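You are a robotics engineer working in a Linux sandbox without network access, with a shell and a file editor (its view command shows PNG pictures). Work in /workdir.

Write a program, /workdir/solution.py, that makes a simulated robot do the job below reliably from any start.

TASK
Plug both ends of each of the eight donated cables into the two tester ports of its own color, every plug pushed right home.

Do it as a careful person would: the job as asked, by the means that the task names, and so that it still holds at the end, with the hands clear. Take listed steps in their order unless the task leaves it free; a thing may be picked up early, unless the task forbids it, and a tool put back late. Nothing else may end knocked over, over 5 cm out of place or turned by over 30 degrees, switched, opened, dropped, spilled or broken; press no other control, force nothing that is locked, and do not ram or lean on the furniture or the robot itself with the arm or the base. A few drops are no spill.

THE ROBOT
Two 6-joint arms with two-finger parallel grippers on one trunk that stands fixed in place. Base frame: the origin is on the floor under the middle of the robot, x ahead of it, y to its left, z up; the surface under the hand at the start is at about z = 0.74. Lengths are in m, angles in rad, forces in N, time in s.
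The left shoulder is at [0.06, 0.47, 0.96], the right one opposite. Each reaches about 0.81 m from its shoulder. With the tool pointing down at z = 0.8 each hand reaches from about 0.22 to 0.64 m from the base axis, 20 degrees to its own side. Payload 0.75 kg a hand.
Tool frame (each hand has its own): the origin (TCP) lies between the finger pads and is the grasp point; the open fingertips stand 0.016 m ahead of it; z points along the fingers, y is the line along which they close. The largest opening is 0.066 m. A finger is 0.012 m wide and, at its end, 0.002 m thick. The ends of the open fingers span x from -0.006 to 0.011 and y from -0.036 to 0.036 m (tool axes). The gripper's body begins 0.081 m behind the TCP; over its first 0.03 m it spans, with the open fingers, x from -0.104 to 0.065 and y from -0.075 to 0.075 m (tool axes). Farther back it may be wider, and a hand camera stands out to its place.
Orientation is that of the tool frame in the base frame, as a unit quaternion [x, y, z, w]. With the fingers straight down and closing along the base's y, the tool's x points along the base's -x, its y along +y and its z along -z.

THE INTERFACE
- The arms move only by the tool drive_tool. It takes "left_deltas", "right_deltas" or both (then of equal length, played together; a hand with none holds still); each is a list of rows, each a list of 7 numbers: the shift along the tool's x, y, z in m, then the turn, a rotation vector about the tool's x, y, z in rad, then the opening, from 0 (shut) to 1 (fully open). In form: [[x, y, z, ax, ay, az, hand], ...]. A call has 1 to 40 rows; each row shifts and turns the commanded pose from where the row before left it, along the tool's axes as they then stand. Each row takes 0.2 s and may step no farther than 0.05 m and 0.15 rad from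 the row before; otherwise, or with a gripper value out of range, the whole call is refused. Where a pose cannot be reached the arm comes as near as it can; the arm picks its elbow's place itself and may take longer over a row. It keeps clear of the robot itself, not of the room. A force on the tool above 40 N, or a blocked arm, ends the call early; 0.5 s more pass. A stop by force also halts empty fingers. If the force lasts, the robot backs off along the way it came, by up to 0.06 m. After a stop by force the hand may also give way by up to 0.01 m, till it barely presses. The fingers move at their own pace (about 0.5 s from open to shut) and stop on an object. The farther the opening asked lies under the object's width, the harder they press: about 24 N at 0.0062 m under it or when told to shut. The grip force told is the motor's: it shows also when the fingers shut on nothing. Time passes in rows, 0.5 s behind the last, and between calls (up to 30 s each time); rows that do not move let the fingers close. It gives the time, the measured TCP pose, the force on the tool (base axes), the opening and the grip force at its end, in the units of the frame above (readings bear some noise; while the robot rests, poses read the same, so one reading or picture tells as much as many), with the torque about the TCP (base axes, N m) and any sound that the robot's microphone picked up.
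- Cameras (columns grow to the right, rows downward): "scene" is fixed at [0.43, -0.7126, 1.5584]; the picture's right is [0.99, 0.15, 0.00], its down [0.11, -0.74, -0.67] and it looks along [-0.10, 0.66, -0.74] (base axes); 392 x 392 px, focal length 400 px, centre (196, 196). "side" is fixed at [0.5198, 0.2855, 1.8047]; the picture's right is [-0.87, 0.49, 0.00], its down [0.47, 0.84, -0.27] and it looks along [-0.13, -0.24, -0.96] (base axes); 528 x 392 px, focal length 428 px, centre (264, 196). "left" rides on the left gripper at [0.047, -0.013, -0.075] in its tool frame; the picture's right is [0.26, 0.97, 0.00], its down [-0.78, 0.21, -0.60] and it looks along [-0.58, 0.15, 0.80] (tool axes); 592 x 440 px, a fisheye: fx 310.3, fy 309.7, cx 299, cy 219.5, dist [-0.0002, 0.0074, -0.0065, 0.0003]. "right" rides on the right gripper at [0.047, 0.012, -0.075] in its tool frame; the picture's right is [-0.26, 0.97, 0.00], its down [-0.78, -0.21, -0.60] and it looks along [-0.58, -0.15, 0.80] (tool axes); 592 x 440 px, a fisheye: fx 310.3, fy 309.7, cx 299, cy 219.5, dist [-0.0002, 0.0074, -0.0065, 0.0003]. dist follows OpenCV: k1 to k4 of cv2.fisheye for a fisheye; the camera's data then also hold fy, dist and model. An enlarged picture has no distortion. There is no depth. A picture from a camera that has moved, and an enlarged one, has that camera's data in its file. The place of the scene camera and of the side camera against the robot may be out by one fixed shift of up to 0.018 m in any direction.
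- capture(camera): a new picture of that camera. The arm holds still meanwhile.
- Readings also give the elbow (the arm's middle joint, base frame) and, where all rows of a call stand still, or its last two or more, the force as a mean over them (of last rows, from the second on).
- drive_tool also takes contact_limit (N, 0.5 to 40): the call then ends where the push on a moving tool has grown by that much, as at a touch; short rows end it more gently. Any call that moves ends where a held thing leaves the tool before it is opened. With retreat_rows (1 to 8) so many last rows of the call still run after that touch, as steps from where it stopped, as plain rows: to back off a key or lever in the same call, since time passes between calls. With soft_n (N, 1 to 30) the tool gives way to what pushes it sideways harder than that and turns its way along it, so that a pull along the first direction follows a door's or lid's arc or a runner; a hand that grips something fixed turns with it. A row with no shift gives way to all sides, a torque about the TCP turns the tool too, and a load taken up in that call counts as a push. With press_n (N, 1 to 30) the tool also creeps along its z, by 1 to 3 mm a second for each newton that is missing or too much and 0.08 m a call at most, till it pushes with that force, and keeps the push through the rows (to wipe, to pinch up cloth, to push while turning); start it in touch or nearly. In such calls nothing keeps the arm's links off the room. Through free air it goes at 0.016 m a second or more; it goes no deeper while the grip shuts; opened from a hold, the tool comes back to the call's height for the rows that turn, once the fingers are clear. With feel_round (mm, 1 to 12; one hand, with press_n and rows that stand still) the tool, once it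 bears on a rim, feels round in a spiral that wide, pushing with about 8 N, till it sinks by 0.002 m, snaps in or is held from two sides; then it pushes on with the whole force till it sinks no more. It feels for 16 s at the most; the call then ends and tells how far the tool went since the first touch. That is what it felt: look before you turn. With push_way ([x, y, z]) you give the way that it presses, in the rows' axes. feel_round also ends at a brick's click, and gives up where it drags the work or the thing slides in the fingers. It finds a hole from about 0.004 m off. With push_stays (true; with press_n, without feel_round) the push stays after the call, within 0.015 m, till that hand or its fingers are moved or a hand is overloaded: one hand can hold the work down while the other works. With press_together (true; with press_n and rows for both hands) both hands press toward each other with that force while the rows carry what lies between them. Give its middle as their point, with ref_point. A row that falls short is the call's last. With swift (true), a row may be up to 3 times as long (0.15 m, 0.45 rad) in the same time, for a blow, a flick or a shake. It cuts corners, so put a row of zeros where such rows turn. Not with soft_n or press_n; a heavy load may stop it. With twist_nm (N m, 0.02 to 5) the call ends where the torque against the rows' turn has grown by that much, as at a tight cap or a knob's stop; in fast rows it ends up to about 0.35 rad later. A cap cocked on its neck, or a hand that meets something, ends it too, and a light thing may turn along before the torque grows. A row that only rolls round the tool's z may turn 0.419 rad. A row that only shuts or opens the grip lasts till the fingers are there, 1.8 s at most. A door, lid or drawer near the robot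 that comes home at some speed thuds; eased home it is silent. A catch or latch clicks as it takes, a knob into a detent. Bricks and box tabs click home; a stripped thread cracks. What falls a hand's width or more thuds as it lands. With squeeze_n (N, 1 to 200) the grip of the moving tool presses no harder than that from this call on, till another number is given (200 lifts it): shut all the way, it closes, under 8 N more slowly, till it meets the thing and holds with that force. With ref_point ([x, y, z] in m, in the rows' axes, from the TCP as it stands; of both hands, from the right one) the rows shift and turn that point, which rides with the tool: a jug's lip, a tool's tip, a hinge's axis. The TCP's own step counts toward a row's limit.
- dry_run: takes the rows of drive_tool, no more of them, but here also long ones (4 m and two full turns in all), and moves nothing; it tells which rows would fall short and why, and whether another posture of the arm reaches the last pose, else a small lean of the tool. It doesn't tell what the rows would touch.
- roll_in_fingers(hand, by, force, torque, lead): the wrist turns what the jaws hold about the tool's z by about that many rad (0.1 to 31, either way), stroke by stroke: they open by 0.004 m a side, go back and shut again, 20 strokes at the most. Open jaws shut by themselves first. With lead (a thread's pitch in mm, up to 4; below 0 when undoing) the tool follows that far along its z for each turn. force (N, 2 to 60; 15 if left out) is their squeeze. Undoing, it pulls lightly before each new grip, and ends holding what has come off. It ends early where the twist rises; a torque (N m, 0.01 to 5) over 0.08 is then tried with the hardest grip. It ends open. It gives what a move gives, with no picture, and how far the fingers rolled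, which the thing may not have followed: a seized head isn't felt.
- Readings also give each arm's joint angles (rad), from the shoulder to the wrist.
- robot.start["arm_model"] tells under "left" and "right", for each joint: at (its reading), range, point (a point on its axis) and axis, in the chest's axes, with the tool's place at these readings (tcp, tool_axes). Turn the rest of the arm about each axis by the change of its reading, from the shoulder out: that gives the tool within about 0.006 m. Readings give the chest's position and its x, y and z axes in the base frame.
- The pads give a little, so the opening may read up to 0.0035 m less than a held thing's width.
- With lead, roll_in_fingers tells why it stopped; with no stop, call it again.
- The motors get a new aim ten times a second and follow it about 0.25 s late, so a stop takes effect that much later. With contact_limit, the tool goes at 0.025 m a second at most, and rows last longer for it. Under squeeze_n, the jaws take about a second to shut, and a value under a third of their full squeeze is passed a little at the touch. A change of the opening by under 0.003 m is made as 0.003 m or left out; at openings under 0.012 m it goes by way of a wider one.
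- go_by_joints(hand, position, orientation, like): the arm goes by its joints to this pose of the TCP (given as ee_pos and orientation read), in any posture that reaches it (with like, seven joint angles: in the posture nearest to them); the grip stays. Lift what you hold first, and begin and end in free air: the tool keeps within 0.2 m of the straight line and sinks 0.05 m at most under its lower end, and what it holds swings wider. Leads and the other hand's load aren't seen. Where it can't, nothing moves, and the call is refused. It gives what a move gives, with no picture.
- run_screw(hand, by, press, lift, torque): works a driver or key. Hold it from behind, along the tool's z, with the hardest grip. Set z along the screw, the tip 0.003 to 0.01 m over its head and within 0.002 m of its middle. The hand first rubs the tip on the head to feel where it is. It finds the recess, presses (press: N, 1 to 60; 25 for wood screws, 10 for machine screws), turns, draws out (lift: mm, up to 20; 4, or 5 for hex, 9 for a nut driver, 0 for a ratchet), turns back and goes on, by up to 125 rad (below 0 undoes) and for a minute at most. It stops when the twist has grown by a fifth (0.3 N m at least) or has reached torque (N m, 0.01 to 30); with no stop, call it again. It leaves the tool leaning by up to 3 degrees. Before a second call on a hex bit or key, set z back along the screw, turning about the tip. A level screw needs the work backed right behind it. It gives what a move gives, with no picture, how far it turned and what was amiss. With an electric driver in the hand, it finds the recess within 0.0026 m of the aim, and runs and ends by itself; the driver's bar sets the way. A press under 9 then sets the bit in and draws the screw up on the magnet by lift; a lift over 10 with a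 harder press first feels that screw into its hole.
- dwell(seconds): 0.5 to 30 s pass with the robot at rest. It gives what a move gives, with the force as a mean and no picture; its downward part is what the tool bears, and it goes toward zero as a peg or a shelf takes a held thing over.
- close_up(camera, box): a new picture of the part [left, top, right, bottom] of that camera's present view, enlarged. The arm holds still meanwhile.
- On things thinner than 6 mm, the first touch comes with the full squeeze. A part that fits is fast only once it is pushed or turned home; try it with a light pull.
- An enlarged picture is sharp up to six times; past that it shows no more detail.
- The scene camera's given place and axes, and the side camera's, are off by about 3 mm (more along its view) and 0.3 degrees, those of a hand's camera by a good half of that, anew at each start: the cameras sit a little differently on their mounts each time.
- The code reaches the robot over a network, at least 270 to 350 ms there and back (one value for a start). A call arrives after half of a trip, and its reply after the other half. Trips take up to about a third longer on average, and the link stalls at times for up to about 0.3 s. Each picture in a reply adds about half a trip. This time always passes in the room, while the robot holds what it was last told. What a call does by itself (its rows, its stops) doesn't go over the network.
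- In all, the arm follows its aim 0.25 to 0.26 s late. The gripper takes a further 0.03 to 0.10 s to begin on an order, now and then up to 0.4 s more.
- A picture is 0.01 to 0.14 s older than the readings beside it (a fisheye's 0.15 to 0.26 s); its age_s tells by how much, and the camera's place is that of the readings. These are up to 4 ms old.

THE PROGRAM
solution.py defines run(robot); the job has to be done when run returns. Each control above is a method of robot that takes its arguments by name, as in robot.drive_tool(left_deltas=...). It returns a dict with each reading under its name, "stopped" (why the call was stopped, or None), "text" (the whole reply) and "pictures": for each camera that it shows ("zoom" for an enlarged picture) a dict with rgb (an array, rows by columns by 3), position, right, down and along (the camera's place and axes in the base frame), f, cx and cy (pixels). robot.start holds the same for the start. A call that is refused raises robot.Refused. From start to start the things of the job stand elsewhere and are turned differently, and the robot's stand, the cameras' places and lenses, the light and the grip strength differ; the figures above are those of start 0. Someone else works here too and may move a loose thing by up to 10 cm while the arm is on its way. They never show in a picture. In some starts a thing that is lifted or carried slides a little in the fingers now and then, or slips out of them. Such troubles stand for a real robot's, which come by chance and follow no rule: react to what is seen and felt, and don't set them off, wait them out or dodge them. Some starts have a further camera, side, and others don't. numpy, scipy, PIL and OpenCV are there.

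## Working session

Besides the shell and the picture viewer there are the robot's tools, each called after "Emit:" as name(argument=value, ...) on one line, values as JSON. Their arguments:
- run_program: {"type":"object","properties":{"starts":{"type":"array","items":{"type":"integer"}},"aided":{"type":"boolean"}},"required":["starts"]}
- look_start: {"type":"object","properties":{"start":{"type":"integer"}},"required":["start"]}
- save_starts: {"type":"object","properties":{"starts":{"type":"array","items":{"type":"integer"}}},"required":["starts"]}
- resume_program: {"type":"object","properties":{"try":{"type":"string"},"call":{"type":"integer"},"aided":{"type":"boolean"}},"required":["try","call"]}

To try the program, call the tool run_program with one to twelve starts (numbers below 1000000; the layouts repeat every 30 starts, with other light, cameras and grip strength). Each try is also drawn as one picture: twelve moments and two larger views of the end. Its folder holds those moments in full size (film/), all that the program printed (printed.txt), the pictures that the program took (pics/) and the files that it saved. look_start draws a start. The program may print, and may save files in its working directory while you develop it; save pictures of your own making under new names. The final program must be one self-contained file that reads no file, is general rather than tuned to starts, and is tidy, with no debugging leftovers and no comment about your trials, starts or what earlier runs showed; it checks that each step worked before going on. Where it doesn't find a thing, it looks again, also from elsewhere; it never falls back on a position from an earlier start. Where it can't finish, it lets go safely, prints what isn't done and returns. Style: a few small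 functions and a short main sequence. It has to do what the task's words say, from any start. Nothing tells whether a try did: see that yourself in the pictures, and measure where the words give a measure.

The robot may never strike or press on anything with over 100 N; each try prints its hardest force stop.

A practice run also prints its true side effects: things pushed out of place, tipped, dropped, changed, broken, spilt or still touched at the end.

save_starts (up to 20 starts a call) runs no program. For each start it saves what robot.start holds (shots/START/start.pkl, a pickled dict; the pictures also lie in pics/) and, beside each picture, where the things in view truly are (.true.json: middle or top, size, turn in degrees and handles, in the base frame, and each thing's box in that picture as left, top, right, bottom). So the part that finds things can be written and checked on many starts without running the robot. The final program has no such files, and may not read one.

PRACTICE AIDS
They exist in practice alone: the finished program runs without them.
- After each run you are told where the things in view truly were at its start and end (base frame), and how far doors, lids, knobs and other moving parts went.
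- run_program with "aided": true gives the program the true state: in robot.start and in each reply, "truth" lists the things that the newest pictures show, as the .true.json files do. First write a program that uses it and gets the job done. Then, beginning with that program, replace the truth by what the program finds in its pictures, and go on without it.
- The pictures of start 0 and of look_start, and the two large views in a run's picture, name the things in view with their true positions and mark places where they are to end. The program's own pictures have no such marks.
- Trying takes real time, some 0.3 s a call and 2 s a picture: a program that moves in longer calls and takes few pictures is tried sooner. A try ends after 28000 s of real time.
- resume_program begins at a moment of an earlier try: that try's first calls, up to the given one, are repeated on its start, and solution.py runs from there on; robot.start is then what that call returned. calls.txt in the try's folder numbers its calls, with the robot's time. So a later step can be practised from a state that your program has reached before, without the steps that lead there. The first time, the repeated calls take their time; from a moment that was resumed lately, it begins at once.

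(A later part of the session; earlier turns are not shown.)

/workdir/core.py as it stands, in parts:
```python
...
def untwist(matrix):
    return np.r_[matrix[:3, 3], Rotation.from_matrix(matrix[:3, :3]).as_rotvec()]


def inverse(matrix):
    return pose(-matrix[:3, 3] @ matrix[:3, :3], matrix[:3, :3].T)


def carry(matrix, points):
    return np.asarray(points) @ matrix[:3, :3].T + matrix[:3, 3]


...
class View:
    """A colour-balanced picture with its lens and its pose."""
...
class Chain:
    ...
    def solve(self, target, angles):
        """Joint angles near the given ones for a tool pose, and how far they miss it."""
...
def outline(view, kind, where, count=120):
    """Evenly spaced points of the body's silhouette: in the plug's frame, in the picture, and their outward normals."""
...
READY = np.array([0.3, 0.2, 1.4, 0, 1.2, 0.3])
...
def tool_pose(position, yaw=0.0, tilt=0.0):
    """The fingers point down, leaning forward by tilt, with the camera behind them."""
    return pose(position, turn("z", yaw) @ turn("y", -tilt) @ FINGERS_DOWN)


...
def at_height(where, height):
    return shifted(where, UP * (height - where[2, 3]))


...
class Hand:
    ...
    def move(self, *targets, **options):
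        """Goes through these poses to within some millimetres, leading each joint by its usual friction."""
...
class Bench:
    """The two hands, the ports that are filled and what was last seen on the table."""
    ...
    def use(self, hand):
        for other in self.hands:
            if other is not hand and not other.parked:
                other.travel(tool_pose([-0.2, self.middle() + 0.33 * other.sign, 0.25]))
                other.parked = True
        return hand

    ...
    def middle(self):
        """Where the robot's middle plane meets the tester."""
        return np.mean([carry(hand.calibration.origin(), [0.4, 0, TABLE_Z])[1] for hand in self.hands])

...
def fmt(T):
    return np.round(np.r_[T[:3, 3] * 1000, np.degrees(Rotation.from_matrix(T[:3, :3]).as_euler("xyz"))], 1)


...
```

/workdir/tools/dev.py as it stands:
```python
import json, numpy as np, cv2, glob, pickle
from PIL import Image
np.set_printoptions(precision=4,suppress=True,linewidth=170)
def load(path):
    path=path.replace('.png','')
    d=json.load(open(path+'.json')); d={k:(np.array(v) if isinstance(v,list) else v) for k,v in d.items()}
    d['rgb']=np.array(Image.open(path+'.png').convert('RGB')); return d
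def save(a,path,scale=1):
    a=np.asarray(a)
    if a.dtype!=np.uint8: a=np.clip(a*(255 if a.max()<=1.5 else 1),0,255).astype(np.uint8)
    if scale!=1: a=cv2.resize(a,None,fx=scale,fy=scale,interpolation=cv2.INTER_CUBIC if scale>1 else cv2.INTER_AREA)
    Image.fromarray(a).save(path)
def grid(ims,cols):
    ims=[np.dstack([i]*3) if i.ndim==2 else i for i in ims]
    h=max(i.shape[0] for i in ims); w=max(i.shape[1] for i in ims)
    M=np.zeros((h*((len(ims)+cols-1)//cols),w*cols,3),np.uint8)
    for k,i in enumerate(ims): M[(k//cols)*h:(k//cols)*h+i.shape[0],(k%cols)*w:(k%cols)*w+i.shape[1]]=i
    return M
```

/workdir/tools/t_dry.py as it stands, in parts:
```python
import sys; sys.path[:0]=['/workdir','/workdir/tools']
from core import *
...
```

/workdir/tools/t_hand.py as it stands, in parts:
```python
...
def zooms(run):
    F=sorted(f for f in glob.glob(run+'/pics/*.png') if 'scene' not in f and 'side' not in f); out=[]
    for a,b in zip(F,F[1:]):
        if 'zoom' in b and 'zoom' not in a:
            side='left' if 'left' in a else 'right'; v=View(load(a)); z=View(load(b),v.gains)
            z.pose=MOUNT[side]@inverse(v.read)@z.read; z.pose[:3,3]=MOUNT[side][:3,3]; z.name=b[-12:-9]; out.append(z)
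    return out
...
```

```bash
cd /workdir; sed 's/np.int64(\([0-9]*\))/\1/g' runs/017_start8/printed.txt | cut -c1-260 | head -175
```

```text
red t=36 call 22 real 33
 survey 2 red(-84 240 -7) red(-99 196 -7) blu(-136 305 -7) blu(-133 352 -7) yel(-87 160 -7) yel(-96 115 -7)
 clear blue
  fits [0.94 0.88 0.63 0.7  0.79]
  inspect network [-136.8  350.4    6.8    0.     0.   -10.2] share 0.94
  to [-215.   352.5] left tilt 0
  at grip [-0.5  0.4 -0.6 -0.1 -0.1 -0.4] crowd [0, 0, 0, 0]
  width 13.9 of 15.0
red t=70 call 39 real 66
 survey 2 red(-84 240 -7) red(-97 196 -7) blu(-168 305 15) blu(-204 353 15) yel(-96 117 0) yel(-88 160 -7)
 clear blue
  fits [0.94 0.88 0.57 0.62 0.74]
  inspect network [-173.3  304.3    6.8    0.     0.    12.8] share 0.94
  to [-215.   307.5] left tilt 0
  at grip [-0.   0.1 -0.2 -0.2  0.  -0.2] crowd [0, 0, 0, 0]
  width 13.9 of 15.0
red t=96 call 54 real 93
 survey 2 red(-84 240 -7) red(-98 195 -15) blu(-208 303 0) blu(-206 354 7) yel(-96 115 -7) yel(-88 160 -7)
  fits [0.94 0.88 0.6  0.84 0.6  0.55 0.66 0.68 0.62 0.61]
  inspect USB-A [-86.5 239.8   5.3   0.    0.   -9.7] share 0.94
  insert Port(colour=0, side=1) left effort 26 tilt 20 roll 0
  at grip [ 0.4 -0.4  0.3 -0.2  0.4  0.1] crowd [0, 0, 0, 0]
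  width 15.9 of 17.0
  measure [ 2.  -0.  -0.2  0.  -1.  -0. ] share 0.39
  push  -2.2@0/8 -0.3@0/7 0.7@0/11 0.7@0/8 0.8@3/13 2.4@5/13 2.6@5/14 4.0@6/16 4.3@7/20 4.6@8/22 6.3@10/17 7.4@10/24 9.4@10/23 tip [ 9.4  0.1 -0. ] SNAP 
red t=151 call 90 real 170
 survey 2 red(-52 180 -37) blu(-208 303 0) blu(-209 354 7) yel(-89 160 -7) yel(-93 115 -7)
  fits [0.29 0.47 0.61 0.78 0.6  0.94 0.88 0.66 0.68 0.71]
  inspect USB-C [-56.1 182.    5.1   0.    0.  -43.5] share 0.94
  insert Port(colour=0, side=-1) left effort 26 tilt 20 roll 0
  at grip [ 0.4  0.3 -0.6  0.2  0.2 -0.3] crowd [0, 0, 0, 0]
  width 12.8 of 14.0
  measure [ 1.4  0.4 -0.2  0.  -1.3 -0. ] share 0.37
  push  -1.8@0/3 -1.0@0/8 -0.6@1/8 0.2@2/10 0.2@3/15 0.3@5/14 0.3@6/15 tip [ 0.3 -0.4  0.2] no 
  measure [-0.4  0.  -0.   0.  -0.2  0. ] share 0.35
  felt [ 2.4  0.2 -1. ] False None
  push  6.5@0/11 tip [ 6.5  0.3 -1. ] SNAP 
blue t=233 call 131 real 293
 survey 2 blu(-209 305 7) blu(-207 354 7) yel(-87 160 0) yel(-95 117 0) ora(-72 76 -15) ora(-84 32 -7)
 spread
  fits [0.94 0.89 0.79 0.79 0.82]
  inspect network [-211.6  305.6    6.8   -0.    -0.     4.3] share 0.94
  to [-215.  150.] left tilt 5
  at grip [ 0.8  0.7 -0.3  0.1  0.2 -0.2] crowd [0, 0, 0, 0]
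  width 13.9 of 15.0
blue t=264 call 147 real 328
 survey 2 blu(-207 336 45) blu(-186 153 -29) yel(-88 160 0) yel(-95 115 -7) ora(-72 75 -15) ora(-83 31 -15)
  fits [0.94 0.88 0.73 0.76 0.78]
  inspect network [-208.4  334.3    6.8    0.     0.    42. ] share 0.94
  insert Port(colour=1, side=1) left effort 27 tilt 25 roll 0
  at grip [-0.3  0.5  0.   0.1 -0.   0. ] crowd [0, 4, 0, 0]
  width 13.9 of 15.0
  measure [ 0.3  0.1 -0.3  0.  -1.   0. ] share 0.38
  push  1.0@0/13 2.3@1/9 3.6@2/8 4.0@2/11 4.6@4/12 6.5@5/7 6.7@4/11 6.8@6/17 7.0@8/18 7.2@10/16 8.3@12/17 8.4@13/23 8.7@15/28 10.5@17/24 13.9@16/25 tip [13.9  0.2 -0.6] SNAP 
blue t=329 call 186 real 426
 survey 2 blu(-186 143 -82) yel(-88 160 0) yel(-96 115 0) ora(-72 76 -7) ora(-83 31 -7)
  fits [0.73 0.83 0.69 0.79 0.7 ]
  inspect network [-187.6  144.1    5.8    3.7   -3.5  -85.2] share 0.83
  insert Port(colour=1, side=-1) left effort 28 tilt 29 roll 0
  at grip [ 1.8 -1.7  0.4 -0.1  0.4 -0.1] crowd [0, 0, 0, 0]
  width 13.9 of 15.0
  measure [ 1.   0.4  0.1  0.1  1.9 -0. ] share 0.43
  push  3.7@0/9 4.4@0/11 6.6@1/6 6.8@0/5 7.2@2/9 7.7@3/12 7.8@5/12 8.3@7/14 8.6@8/17 9.4@10/16 10.4@11/19 12.9@12/16 tip [12.9  0.4 -1.3] SNAP 
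yellow t=391 call 222 real 522
 survey 2 yel(-87 160 0) yel(-93 115 0) gre(-65 -16 7) ora(-73 77 -7) ora(-83 32 -7)
 spread
  fits [0.91 0.85]
  inspect small jack [-98.2 116.4   6.2   0.   -0.   -1.1] share 0.91
  to [-102.5  112.5] left tilt 40
  at grip [-0.1 -0.4  0.8  0.  -0.1 -0.1] crowd [0, 0, 0, 0]
  width 11.0 of 12.2
yellow t=419 call 238 real 551
 survey 2 yel(-75 123 0) yel(-81 162 0) gre(-65 -19 0) ora(-84 33 -7) ora(-70 76 -7)
  fits [0.92 0.86]
  inspect small jack [-85.  162.9   6.2  -0.   -0.   -2.2] share 0.92
  insert Port(colour=2, side=1) left effort 29 tilt 40 roll 0
  at grip [ 0.6 -0.8 -0.6 -0.1  0.  -0.1] crowd [0, 0, 0, 0]
  width 11.0 of 12.2
  measure [-1.5  0.2  1.2  0.  -0.5  0. ] share 0.29
  push  1.5@0/10 2.9@0/12 3.1@0/13 3.2@2/10 4.0@4/12 4.4@5/13 4.6@6/17 5.6@8/20 5.6@9/20 5.6@11/23 5.6@14/29 5.8@16/31 5.8@18/29 15.3@20/20 tip [15.3  0.1  2.8] SNAP 
yellow t=482 call 276 real 633
 survey 2 yel(-41 100 -15) gre(-65 -16 7) ora(-73 77 -7) ora(-84 32 -7)
  fits [0.74 0.76]
  inspect small jack [-46.5 102.1   7.8   0.    0.3 -16.7] share 0.76
  insert Port(colour=2, side=-1) left effort 32 tilt 40 roll -12
  at grip [ 0.1 -1.   0.4 -0.1  0.3  0.1] crowd [0, 0, 0, 0]
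  width 11.0 of 12.2
  measure [-1.3  0.3 -0.5 -0.  -0.3  0. ] share 0.31
  push  -0.1@0/18 0.0@1/11 0.3@3/11 0.5@5/14 0.6@6/11 tip [ 0.6 -0.8 -4.2] no 
  measure [-1.3 -0.2 -0.2 -0.   9.3 -0.1] share 0.40
  felt [-0.   5.7 -1.2] False None
  push  -0.0@0/21 -0.2@2/17 0.2@4/16 0.2@6/16 tip [ 0.2 -4.6  3.5] no 
  measure [ -1.5   0.1   1.4  -0.  -16.1   0. ] share 0.20
  felt [ 5.6  9.2 -3.9] False None
  push  9.4@0/14 10.8@0/16 11.8@0/11 12.0@0/15 13.3@2/15 13.6@3/12 18.3@4/14 20.1@0/16 tip [20.1 -0.2  0.1] no 
  measure [ 3.  -0.4 -1.4 -0.  -0.6  0. ] share 0.12
  felt [21.3 -8.8 -0.6] False None
  push  22.6@0/3 tip [ 22.6 -10.   -1.8] no stopped in row 6 (left hand): the force on the tool passed its limit at 40 N (the readings are from after the stop); the commanded pose is now the measured one
  SETBACK the plug won't go in
yellow t=662 call 350 real 955
 survey 2 yel(-34 82 -89) ora(-80 78 -7) ora(-87 33 -7)
  fits [0.8  0.78]
  inspect small jack [-35.7  82.2   6.2   0.   -0.  -90. ] share 0.80
  SETBACK no place to lay the plug
yellow t=674 call 357 real 974
  SETBACK stopped in row 2 (left hand): the force on the tool passed its limit at 46 N (the readings are from after the stop); the commanded pose is now the measured one
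pink t=682 call 358 real 979
 survey 2 whi(-80 -115 15) pur(-66 -362 -7) pur(-54 -318 -7) pin(-120 -214 7) pin(-102 -256 7)
 clear purple
  fits [0.91 0.85]
  inspect barrel [ -58.8 -317.4    6.5   -0.    -0.    -6.6] share 0.91
  to [-215. -315.] right tilt 20
  at grip [-0.6  0.5  0.1  0.  -0.  -0.1] crowd [0, 0, 0, 0]
  width 11.3 of 12.8
pink t=713 call 374 real 1015
 survey 2 pur(-149 -362 22) pur(-201 -304 37) pin(-120 -214 7) pin(-105 -257 7)
 clear purple
  fits [0.92 0.87]
  inspect barrel [-152.1 -362.8    6.5    0.    -0.    25. ] share 0.92
  to [-215. -360.] right tilt 0
  at grip [-0.   0.7 -0.  -0.1 -0.  -0.2] crowd [0, 0, 0, 0]
  width 11.6 of 12.8
pink t=741 call 390 real 1044
 survey 2 pur(-213 -358 0) pur(-201 -301 15) pin(-120 -213 7) pin(-106 -257 7)
  fits [0.44 0.2  0.82 0.72 0.69 0.91 0.85]
  inspect barrel [-107.7 -256.4    6.5    0.    -0.    10.5] share 0.91
  insert Port(colour=7, side=-1) right effort 27 tilt 14 roll 0
  at grip [-0.6  0.4  0.   0.1 -0.1  0.1] crowd [0, 0, 0, 0]
  width 11.6 of 12.8
  measure [-0.2  1.1  1.2 -0.   0.7 -0. ] share 0.26
  push  -3.1@0/6 -0.0@1/6 1.3@0/8 1.8@0/11 2.5@1/11 2.9@2/12 3.7@4/18 4.4@5/14 4.8@6/20 5.0@8/19 5.5@10/22 5.9@11/28 6.0@13/27 6.3@15/32 6.8@17/25 7.1@18/31 8.4@20/33 12.3@21/27 tip [12.3  0.3  0.3] SNAP 
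pink t=807 call 432 real 1134
 survey 2 whi(-80 -115 15) pur(-214 -359 0) pur(-202 -303 7) pin(-107 -212 59)
  fits [0.94 0.88 0.68 0.66 0.63 0.43 0.14]
  inspect USB-A [-109.3 -214.1    5.5    0.     0.    59.3] share 0.94
  insert Port(colour=7, side=1) right effort 26 tilt 14 roll 0
  at grip [ 0.1  0.6 -0.1  0.2  0.   0.1] crowd [0, 0, 0, 0]
  width 15.9 of 17.0
  measure [ 1.8  0.7  0.3 -0.  -0.5  0. ] share 0.40
  push  -2.3@0/7 -1.1@0/5 0.8@0/8 1.6@0/9 2.3@1/10 2.8@2/12 3.2@3/15 4.0@5/17 4.8@6/19 5.1@7/21 7.2@9/17 8.4@8/22 tip [8.4 0.4 0.2] SNAP 
purple t=863 call 467 real 1206
 survey 2 whi(-50 -156 15) pur(-213 -359 0) pur(-203 -304 7)
 spread
  fits [0.93 0.87]
  inspect barrel [-204.9 -302.8    6.5    0.    -0.    11.6] share 0.93
  to [-200. -165.] right tilt 0
  at grip [ 2.1  1.   0.6 -0.1  0.5 -0.2] crowd [0, 0, 0, 0]
  width 11.6 of 12.8
purple t=891 call 482 real 1241
 survey 2 whi(-50 -156 15) pur(-212 -352 -37) pur(-195 -166 22)
  fits [0.93 0.87]
  inspect barrel [-214.3 -350.1    6.5    0.    -0.   -38.7] share 0.93
  insert Port(colour=6, side=-1) right effort 30 tilt 29 roll -12
  at grip [ -0.    2.2 -41.9  -1.9   2.6  -0.1] crowd [0, 0, 0, 0]
  width 0.0 of 12.8
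  SETBACK the fingers don't hold the plug by its sides
purple t=914 call 497 real 1262
 survey 2 gre(-54 -61 7) whi(-68 -113 15) whi(-52 -156 15) pur(-211 -351 -37) pur(-197 -167 22)
  fits [0.92 0.88]
  inspect barrel [-214.4 -350.1    6.5    0.    -0.   -38.7] share 0.92
  insert Port(colour=6, side=-1) right effort 30 tilt 29 roll -12
  at grip [   0.9  -49.  -121.     8.1    7.5    2.7] crowd [0, 0, 0, 0]
  width 0.0 of 12.8
  SETBACK the fingers don't hold the plug by its sides
purple t=936 call 510 real 1281
 survey 5 pur(-210 -353 -37) pur(-199 -169 22)
  fits [0.77 0.84]
  inspect barrel [-215.6 -349.2    9.6    0.     2.1  -38.7] share 0.84
  insert Port(colour=6, side=-1) right effort 30 tilt 29 roll -12
  at grip [-27.1 -45.5 -93.1   9.3  -1.6  19.1] crowd [0, 0, 0, 0]
  width 0.0 of 12.8
  SETBACK the fingers don't hold the plug by its sides
white t=970 call 532 real 1311
 survey 5 whi(-75 -119 0) whi(-65 -162 7)
 spread
```

View /workdir/runs/017_start8/film.png

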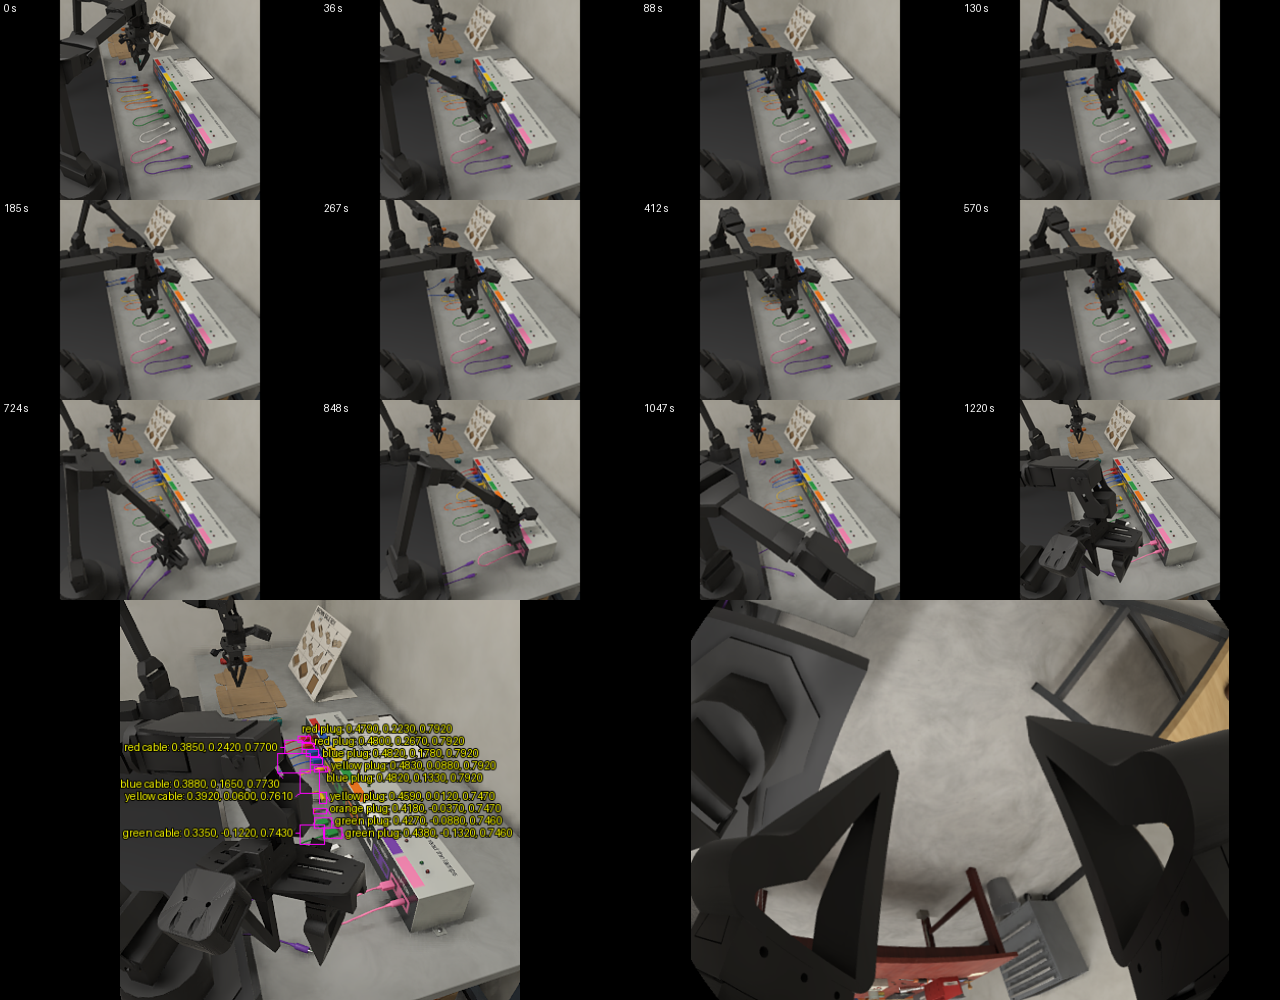

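```bash
cd /workdir; cat > tools/pics.py <<'E'
"""usage: pics.py run first last [zoom|full|all] [cols] [scale] -> v/a.png"""
import sys; sys.path[:0]=['/workdir','/workdir/tools']
from dev import *
run=glob.glob('runs/%s*'%sys.argv[1])[0]; a,b=int(sys.argv[2]),int(sys.argv[3])
which=sys.argv[4] if len(sys.argv)>4 else 'all'; cols=int(sys.argv[5]) if len(sys.argv)>5 else 4; h=int(sys.argv[6]) if len(sys.argv)>6 else 300
ims=[]
for f in sorted(glob.glob(run+'/pics/*.png'),key=lambda f:int(f.split('/')[-1].split('_')[0])):
    n=int(f.split('/')[-1].split('_')[0])
    if a<=n<=b and (which=='all' or (which=='zoom')==('zoom' in f)):
        im=np.array(Image.open(f).convert('RGB')); im=cv2.resize(im,None,fx=h/im.shape[0],fy=h/im.shape[0],interpolation=cv2.INTER_AREA)
        cv2.putText(im,str(n),(3,15),0,0.5,(0,255,255),1); ims.append(im)
save(grid(ims,cols),'v/a.png'); print(len(ims))
E
ls runs/017_start8/pics | grep png | sed -n 10,40p | tr '\n' ' '; sed -n 20,40p runs/017_start8/calls.txt | tr '\n' ';'; du -sh runs/017_start8; df -h . | tail -1
```

```text
018_right.png 020_right.png 023_right.png 025_right.png 028_right.png 032_left.png 034_left.png 037_left.png 038_zoom.png 052_left.png 055_left.png 057_left.png 058_zoom.png 071_left.png 074_left.png 076_left.png 077_zoom.png 086_left.png 087_zoom.png 115_left.png 117_left.png 119_left.png 120_zoom.png 129_left.png 130_zoom.png 147_left.png 148_zoom.png 162_left.png 165_left.png 167_left.png 168_zoom.png 20 33.5 s capture;21 36.4 s drive_tool;22 36.8 s capture;23 41.0 s drive_tool;24 43.4 s drive_tool;25 43.7 s capture;26 46.3 s drive_tool;27 46.6 s capture;28 49.7 s drive_tool;29 50.1 s capture;30 50.8 s close_up;31 52.9 s drive_tool;32 55.1 s drive_tool;33 57.4 s drive_tool;34 59.6 s drive_tool;35 61.5 s drive_tool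;36 63.2 s drive_tool;37 66.4 s drive_tool;38 68.1 s drive_tool;39 70.2 s drive_tool;40 72.3 s drive_tool;67M	runs/017_start8
/dev/vda        252G  2.0G   80G   3% /
```

```bash
cd /workdir; cat >> tools/dev.py <<'E'
def pictures(run):
    """call number -> (file, log entry)"""
    run=sorted(glob.glob('/workdir/runs/%s*'%run))[0]
    log=pickle.load(open(run+'/log.pkl','rb'))
    files=[f for f in sorted(glob.glob(run+'/pics/*.png'),key=lambda f:int(f.split('/')[-1].split('_')[0])) if not f.split('/')[-1].startswith('000_')]
    keys=sorted(log['pics'])
    if len(files)>len(keys)+3: files=files[-len(keys):]
    return {k:(f,log['pics'][k]) for k,f in zip(keys,files)}
def view_of(entry):
    import core
    f,e=entry; v=core.View(load(f),e['gains']); v.pose=e['pose']; return v
E
cat > tools/pics.py <<'E'
"""usage: pics.py run first-last|a,b,c [zoom|full|all] [cols] [height] -> v/a.png"""
import sys; sys.path[:0]=['/workdir','/workdir/tools']
from dev import *
import core
P=pictures(sys.argv[1]); want=set()
for part in sys.argv[2].split(','):
    a=[int(x) for x in part.split('-')]; want|=set(range(a[0],a[-1]+1))
which=sys.argv[3] if len(sys.argv)>3 else 'all'; cols=int(sys.argv[4]) if len(sys.argv)>4 else 4; h=int(sys.argv[5]) if len(sys.argv)>5 else 300
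ims=[]
for n,(f,e) in P.items():
    if n in want and (which=='all' or (which=='zoom')==('zoom' in f)):
        im=np.array(Image.open(f).convert('RGB')); k=h/im.shape[0]; im=cv2.resize(im,None,fx=k,fy=k,interpolation=cv2.INTER_AREA)
        for kind,where,col in e.get('draw',[]):
            for p in core.outline(view_of((f,e)),kind,where,60)[1]: cv2.circle(im,(int(p[0]*k),int(p[1]*k)),1,col,-1)
        cv2.putText(im,str(n),(3,15),0,0.5,(0,255,255),1); ims.append(im)
save(grid(ims,cols),'v/a.png'); print(len(ims))
E
python3 tools/pics.py 017 238-356 all 5 230
```

```text
21
```

View /workdir/v/a.png

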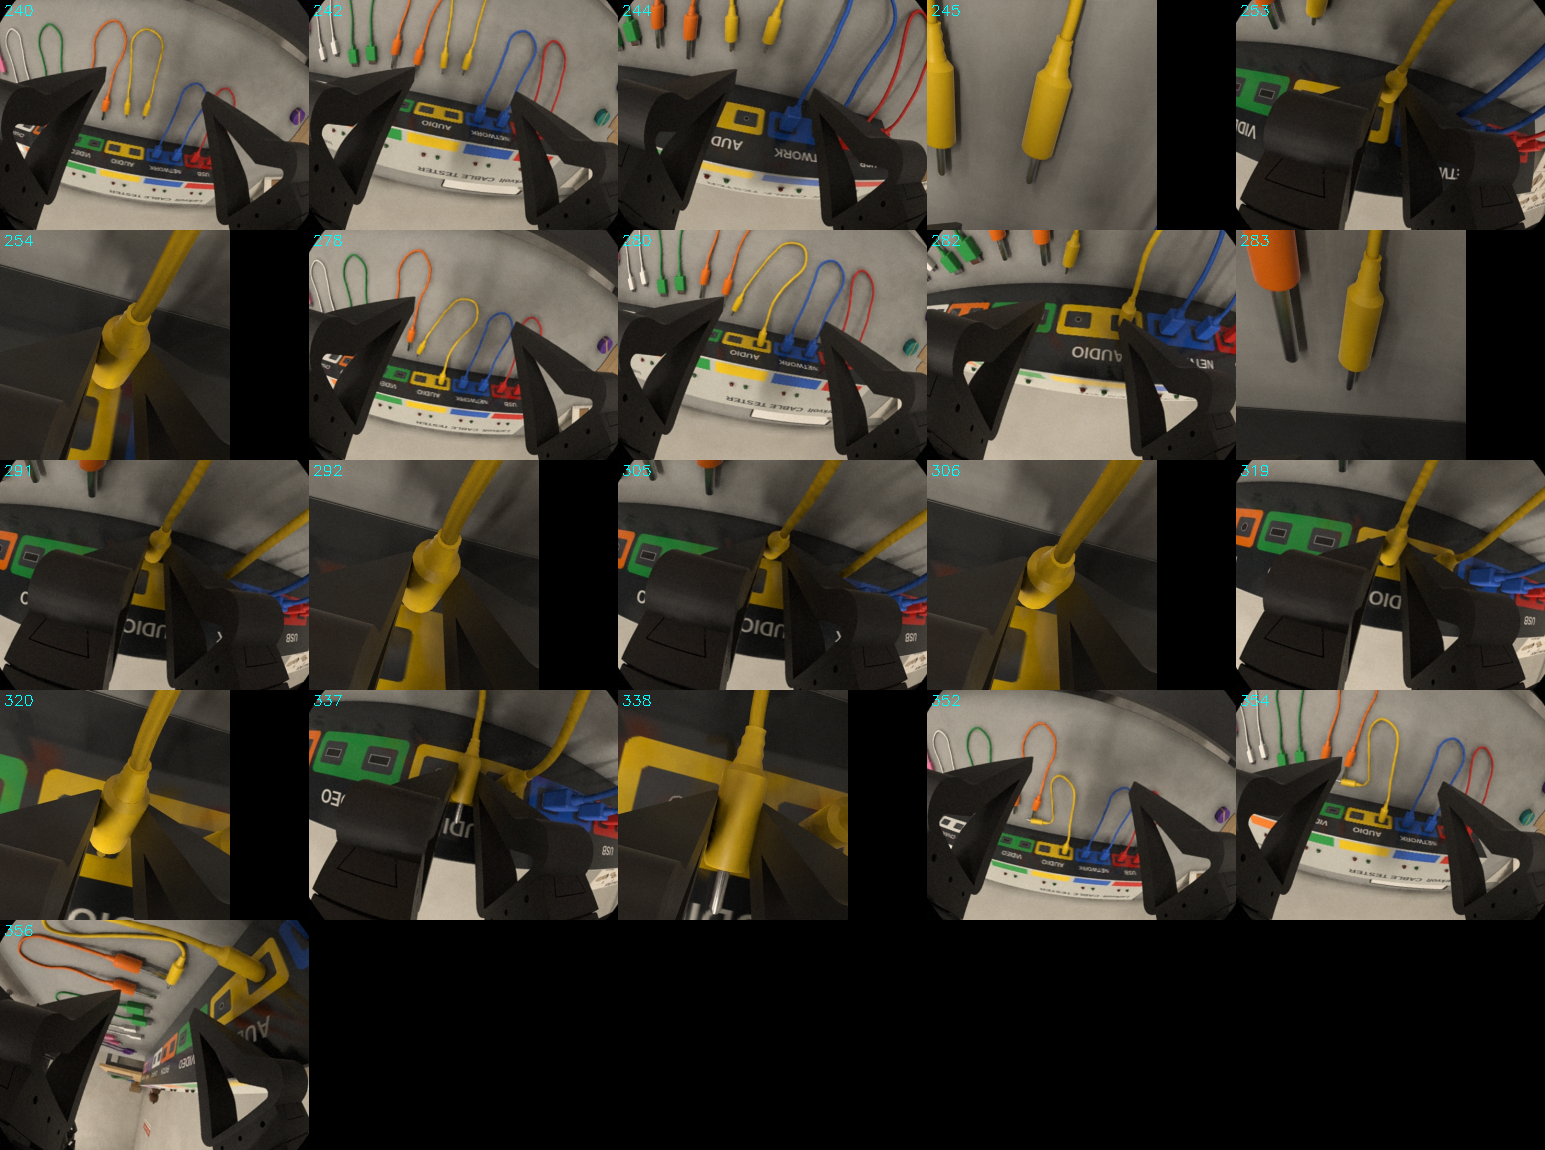

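```bash
cd /workdir; cat > solution.py <<'E'
import sys; sys.path[:0]=['/workdir']
from core import *
def run(robot):
    b=Bench(robot); L,R=b.hands; b.use(R)
    R.move(tool_pose([-0.2,b.middle()-0.33,0.15],0,0.1)); out=[]
    rng=np.random.default_rng(0); shown=0
    for i in range(260):
        T=tool_pose([rng.uniform(0.24,0.38),-rng.uniform(0.2,0.52),rng.choice([0.76,0.8,0.84])],rng.uniform(-0.9,0.9),rng.uniform(0,0.75))
        q,miss=R.chain.solve(T,READY)
        if miss>1e-4: continue
        mid=at_height(T,0.86)
        def row(A,B):
            x=untwist(inverse(A)@B); return [float(v) for v in x]+[0.4]
        try: r=robot.dry_run(right_deltas=[row(R.aim,mid),row(mid,T)])
        except robot.Refused as e: print('refused',e); continue
        out.append((T,q,r['text']))
        if shown<3 and len(r['text'])>150: shown+=1; print(fmt(T),q,list(r.keys()),r['text'])
    pickle.dump(out,open('dry.pkl','wb'))
E
```

```text
(no output)
```

Emit:
run_program(starts=[8])

```text
start 8: the program ran to its end; ended at 95 s after 248 calls; force stops 0; side effects: none; picture: runs/018_start8/film.png
truly, at the start (base frame, m): red cable middle [0.305, 0.165, 0.743]; red plug middle [0.408, 0.17, 0.745], turned -100.0 degrees; red plug middle [0.394, 0.127, 0.745], turned -100.0 degrees; blue cable middle [0.263, 0.275, 0.743]; blue plug middle [0.36, 0.28, 0.747], turned -100.0 degrees; blue plug middle [0.358, 0.235, 0.747], turned -100.0 degrees; yellow cable middle [0.306, 0.073, 0.743]; yellow plug middle [0.406, 0.091, 0.746], turned -92.0 degrees; yellow plug middle [0.398, 0.046, 0.746], turned -92.0 degrees; green cable middle [0.335, -0.122, 0.743]; green plug middle [0.427, -0.088, 0.746], turned -83.0 degrees; green plug middle [0.438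, -0.132, 0.746], turned -83.0 degrees; orange cable middle [0.318, -0.003, 0.743]; orange plug middle [0.429, 0.007, 0.747], turned -97.0 degrees; orange plug middle [0.418, -0.037, 0.747], turned -97.0 degrees; white cable middle [0.341, -0.228, 0.743]
truly, at the end (base frame, m): red cable middle [0.305, 0.165, 0.743]; red plug middle [0.408, 0.17, 0.745], turned -100.0 degrees; red plug middle [0.394, 0.127, 0.745], turned -100.0 degrees; blue cable middle [0.263, 0.275, 0.743]; blue plug middle [0.36, 0.28, 0.747], turned -100.0 degrees; blue plug middle [0.358, 0.235, 0.747], turned -100.0 degrees; yellow cable middle [0.306, 0.073, 0.743]; yellow plug middle [0.406, 0.091, 0.746], turned -92.0 degrees; yellow plug middle [0.398, 0.046, 0.746], turned -92.0 degrees; green cable middle [0.335, -0.122, 0.743]; green plug middle [0.427, -0.088, 0.746], turned -83.0 degrees; green plug middle [0.438, -0.132, 0.746], turned -83.0 degrees; orange cable middle [0.318, -0.003, 0.743]; orange plug middle [0.429, 0.007, 0.747], turned -97.0 degrees; orange plug middle [0.418, -0.037, 0.747], turned -97.0 degrees; white cable middle [0.341, -0.228, 0.743]
[ 301.7 -505.5  760.   180.    26.7  172.3] [-0.15  0.24  2.82 -0.02 -0.38  0.  ] ['stopped', 'text', 'right hand would fall short', 'pictures'] right hand would fall short: row 2 (row 2: the arm can't take that pose from this posture; short by 0.064 m and 0.0 rad; another posture of the arm reaches the last pose)
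[ 379.3 -503.7  800.  -180.    32.6  175.9] [-0.12  0.15  2.62 -0.14 -0.2   0.09] ['stopped', 'text', 'right hand would fall short', 'pictures'] right hand would fall short: row 2 (row 2: the arm can't take that pose from this posture; short by 0.047 m and 0.0 rad; another posture of the arm reaches the last pose)
[ 245.7 -434.2  760.   180.    30.9  131.4] [ 0.77  0.29  2.78 -1.41  0.55  3.01] ['stopped', 'text', 'right hand would fall short', 'pictures'] right hand would fall short: row 2 (row 2: the arm would meet the robot's body; short by 0.078 m and 0.0 rad; no clear posture reaches the last pose from here; it does with the tool turned by [-0.297, 0.349, -0.262] rad about the base axes)
```

```bash
cd /workdir; python3 - <<'E'
import sys; sys.path[:0]=['/workdir','/workdir/tools']
from core import *
D=pickle.load(open('runs/018_start8/dry.pkl','rb'))
import collections
print(collections.Counter(t[:75] for T,q,t in D))
rows=[]
for T,q,t in D:
    kind='ok' if 'row' not in t or 'no row' in t or len(t)<60 else 'body' if 'body' in t else 'posture' if 'posture' in t else 'other'
    d=min(np.hypot(*(carry(T,p)[:2]-(0.06,-0.47))) for p in ([0.065,0,-0.081],[0.047,0,-0.075]))
    w=np.hypot(*(carry(T,[0,0,-0.2])[:2]-(0.06,-0.47)))
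    rows.append((kind,round(d,3),round(w,3),np.round(q,2).tolist(),round(T[2,3],2)))
print('body'); [print(r) for r in sorted(rows,key=lambda r:-r[1]) if r[0]=='body']
print('ok nearest'); [print(r) for r in sorted([r for r in rows if r[0]=='ok'],key=lambda r:r[1])[:10]]
print('posture'); [print(r) for r in sorted([r for r in rows if r[0] in('posture','other')],key=lambda r:r[3][4])]
E
```

```text
Counter({'every row is in reach': 224, "right hand would fall short: row 2 (row 2: the arm would meet the robot's b": 11, "right hand would fall short: row 2 (row 2: the arm can't take that pose fro": 8, "right hand would fall short: row 1, 2 (row 1: the arm would meet the robot'": 2, "right hand would fall short: row 1, 2 (row 1: the arm can't take that pose ": 1})
body
('body', np.float64(0.248), np.float64(0.256), [1.07, 0.32, 2.46, -1.21, 0.33, 2.09], np.float64(0.76))
('body', np.float64(0.234), np.float64(0.22), [1.08, 0.37, 2.58, -2.36, 0.47, 2.91], np.float64(0.76))
('body', np.float64(0.217), np.float64(0.196), [1.02, 0.39, 2.66, 0.43, -0.58, -0.06], np.float64(0.76))
('body', np.float64(0.168), np.float64(0.17), [1.15, 0.19, 2.77, -1.24, 0.77, 2.88], np.float64(0.8))
('body', np.float64(0.163), np.float64(0.163), [0.77, 0.29, 2.78, -1.41, 0.55, 3.01], np.float64(0.76))
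('body', np.float64(0.152), np.float64(0.141), [1.03, 0.08, 2.87, -1.9, 0.55, 2.83], np.float64(0.8))
('body', np.float64(0.133), np.float64(0.139), [-0.55, -0.08, 2.87, 1.3, 0.36, -2.2], np.float64(0.8))
('body', np.float64(0.131), np.float64(0.113), [0.66, 0.05, 2.96, -2.55, 0.53, 3.02], np.float64(0.8))
('body', np.float64(0.117), np.float64(0.101), [-0.49, 0.4, 2.98, -0.42, -0.84, -0.17], np.float64(0.76))
('body', np.float64(0.116), np.float64(0.109), [0.44, -0.03, 2.97, -1.95, 0.48, 2.81], np.float64(0.8))
('body', np.float64(0.106), np.float64(0.095), [-0.13, -0.03, 3.02, 2.33, 0.49, -2.95], np.float64(0.8))
('body', np.float64(0.096), np.float64(0.084), [0.52, -0.47, 3.02, -1.43, 0.21, 1.75], np.float64(0.84))
('body', np.float64(0.091), np.float64(0.076), [0.38, -0.5, 3.05, -1.66, 0.15, 1.87], np.float64(0.84))
ok nearest
('ok', np.float64(0.106), np.float64(0.133), [0.07, -0.4, 2.84, -0.15, 0.42, 0.35], np.float64(0.84))
('ok', np.float64(0.108), np.float64(0.13), [0.14, -0.16, 2.9, -0.89, 0.17, 1.29], np.float64(0.8))
('ok', np.float64(0.11), np.float64(0.142), [0.09, -0.15, 2.85, -0.34, 0.22, 0.63], np.float64(0.8))
('ok', np.float64(0.111), np.float64(0.113), [0.08, -0.4, 2.92, 0.12, 0.15, -0.16], np.float64(0.84))
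('ok', np.float64(0.114), np.float64(0.155), [0.39, -0.12, 2.81, -0.11, 0.28, 0.26], np.float64(0.8))
('ok', np.float64(0.117), np.float64(0.167), [0.14, -0.3, 2.72, -0.04, 0.65, 0.38], np.float64(0.84))
('ok', np.float64(0.121), np.float64(0.138), [0.2, 0.17, 2.88, -2.57, 0.27, 2.99], np.float64(0.76))
('ok', np.float64(0.122), np.float64(0.157), [0.24, -0.11, 2.8, -0.2, 0.23, 0.38], np.float64(0.8))
('ok', np.float64(0.133), np.float64(0.136), [0.66, -0.06, 2.88, -1.57, 0.33, 2.34], np.float64(0.8))
('ok', np.float64(0.14), np.float64(0.158), [-0.22, 0.16, 2.81, 1.74, 0.21, -2.52], np.float64(0.76))
posture
('posture', np.float64(0.232), np.float64(0.217), [0.91, 0.37, 2.59, 0.04, -0.43, -0.01], np.float64(0.76))
('posture', np.float64(0.224), np.float64(0.199), [0.31, 0.19, 2.67, -0.27, -0.41, 0.11], np.float64(0.8))
('posture', np.float64(0.156), np.float64(0.14), [0.19, 0.06, 2.87, 0.2, -0.4, -0.07], np.float64(0.8))
('posture', np.float64(0.15), np.float64(0.155), [-0.15, 0.24, 2.82, -0.02, -0.38, 0.0], np.float64(0.76))
('posture', np.float64(0.123), np.float64(0.114), [0.48, -0.03, 2.96, 0.26, -0.36, -0.1], np.float64(0.8))
('posture', np.float64(0.158), np.float64(0.168), [0.56, 0.23, 2.77, -0.27, -0.28, 0.09], np.float64(0.76))
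('posture', np.float64(0.123), np.float64(0.14), [0.34, 0.18, 2.87, -0.28, -0.27, 0.07], np.float64(0.76))
('posture', np.float64(0.223), np.float64(0.214), [-0.12, 0.15, 2.62, -0.14, -0.2, 0.09], np.float64(0.8))
('posture', np.float64(0.2), np.float64(0.198), [0.55, 0.1, 2.67, 0.3, -0.15, -0.22], np.float64(0.8))
```

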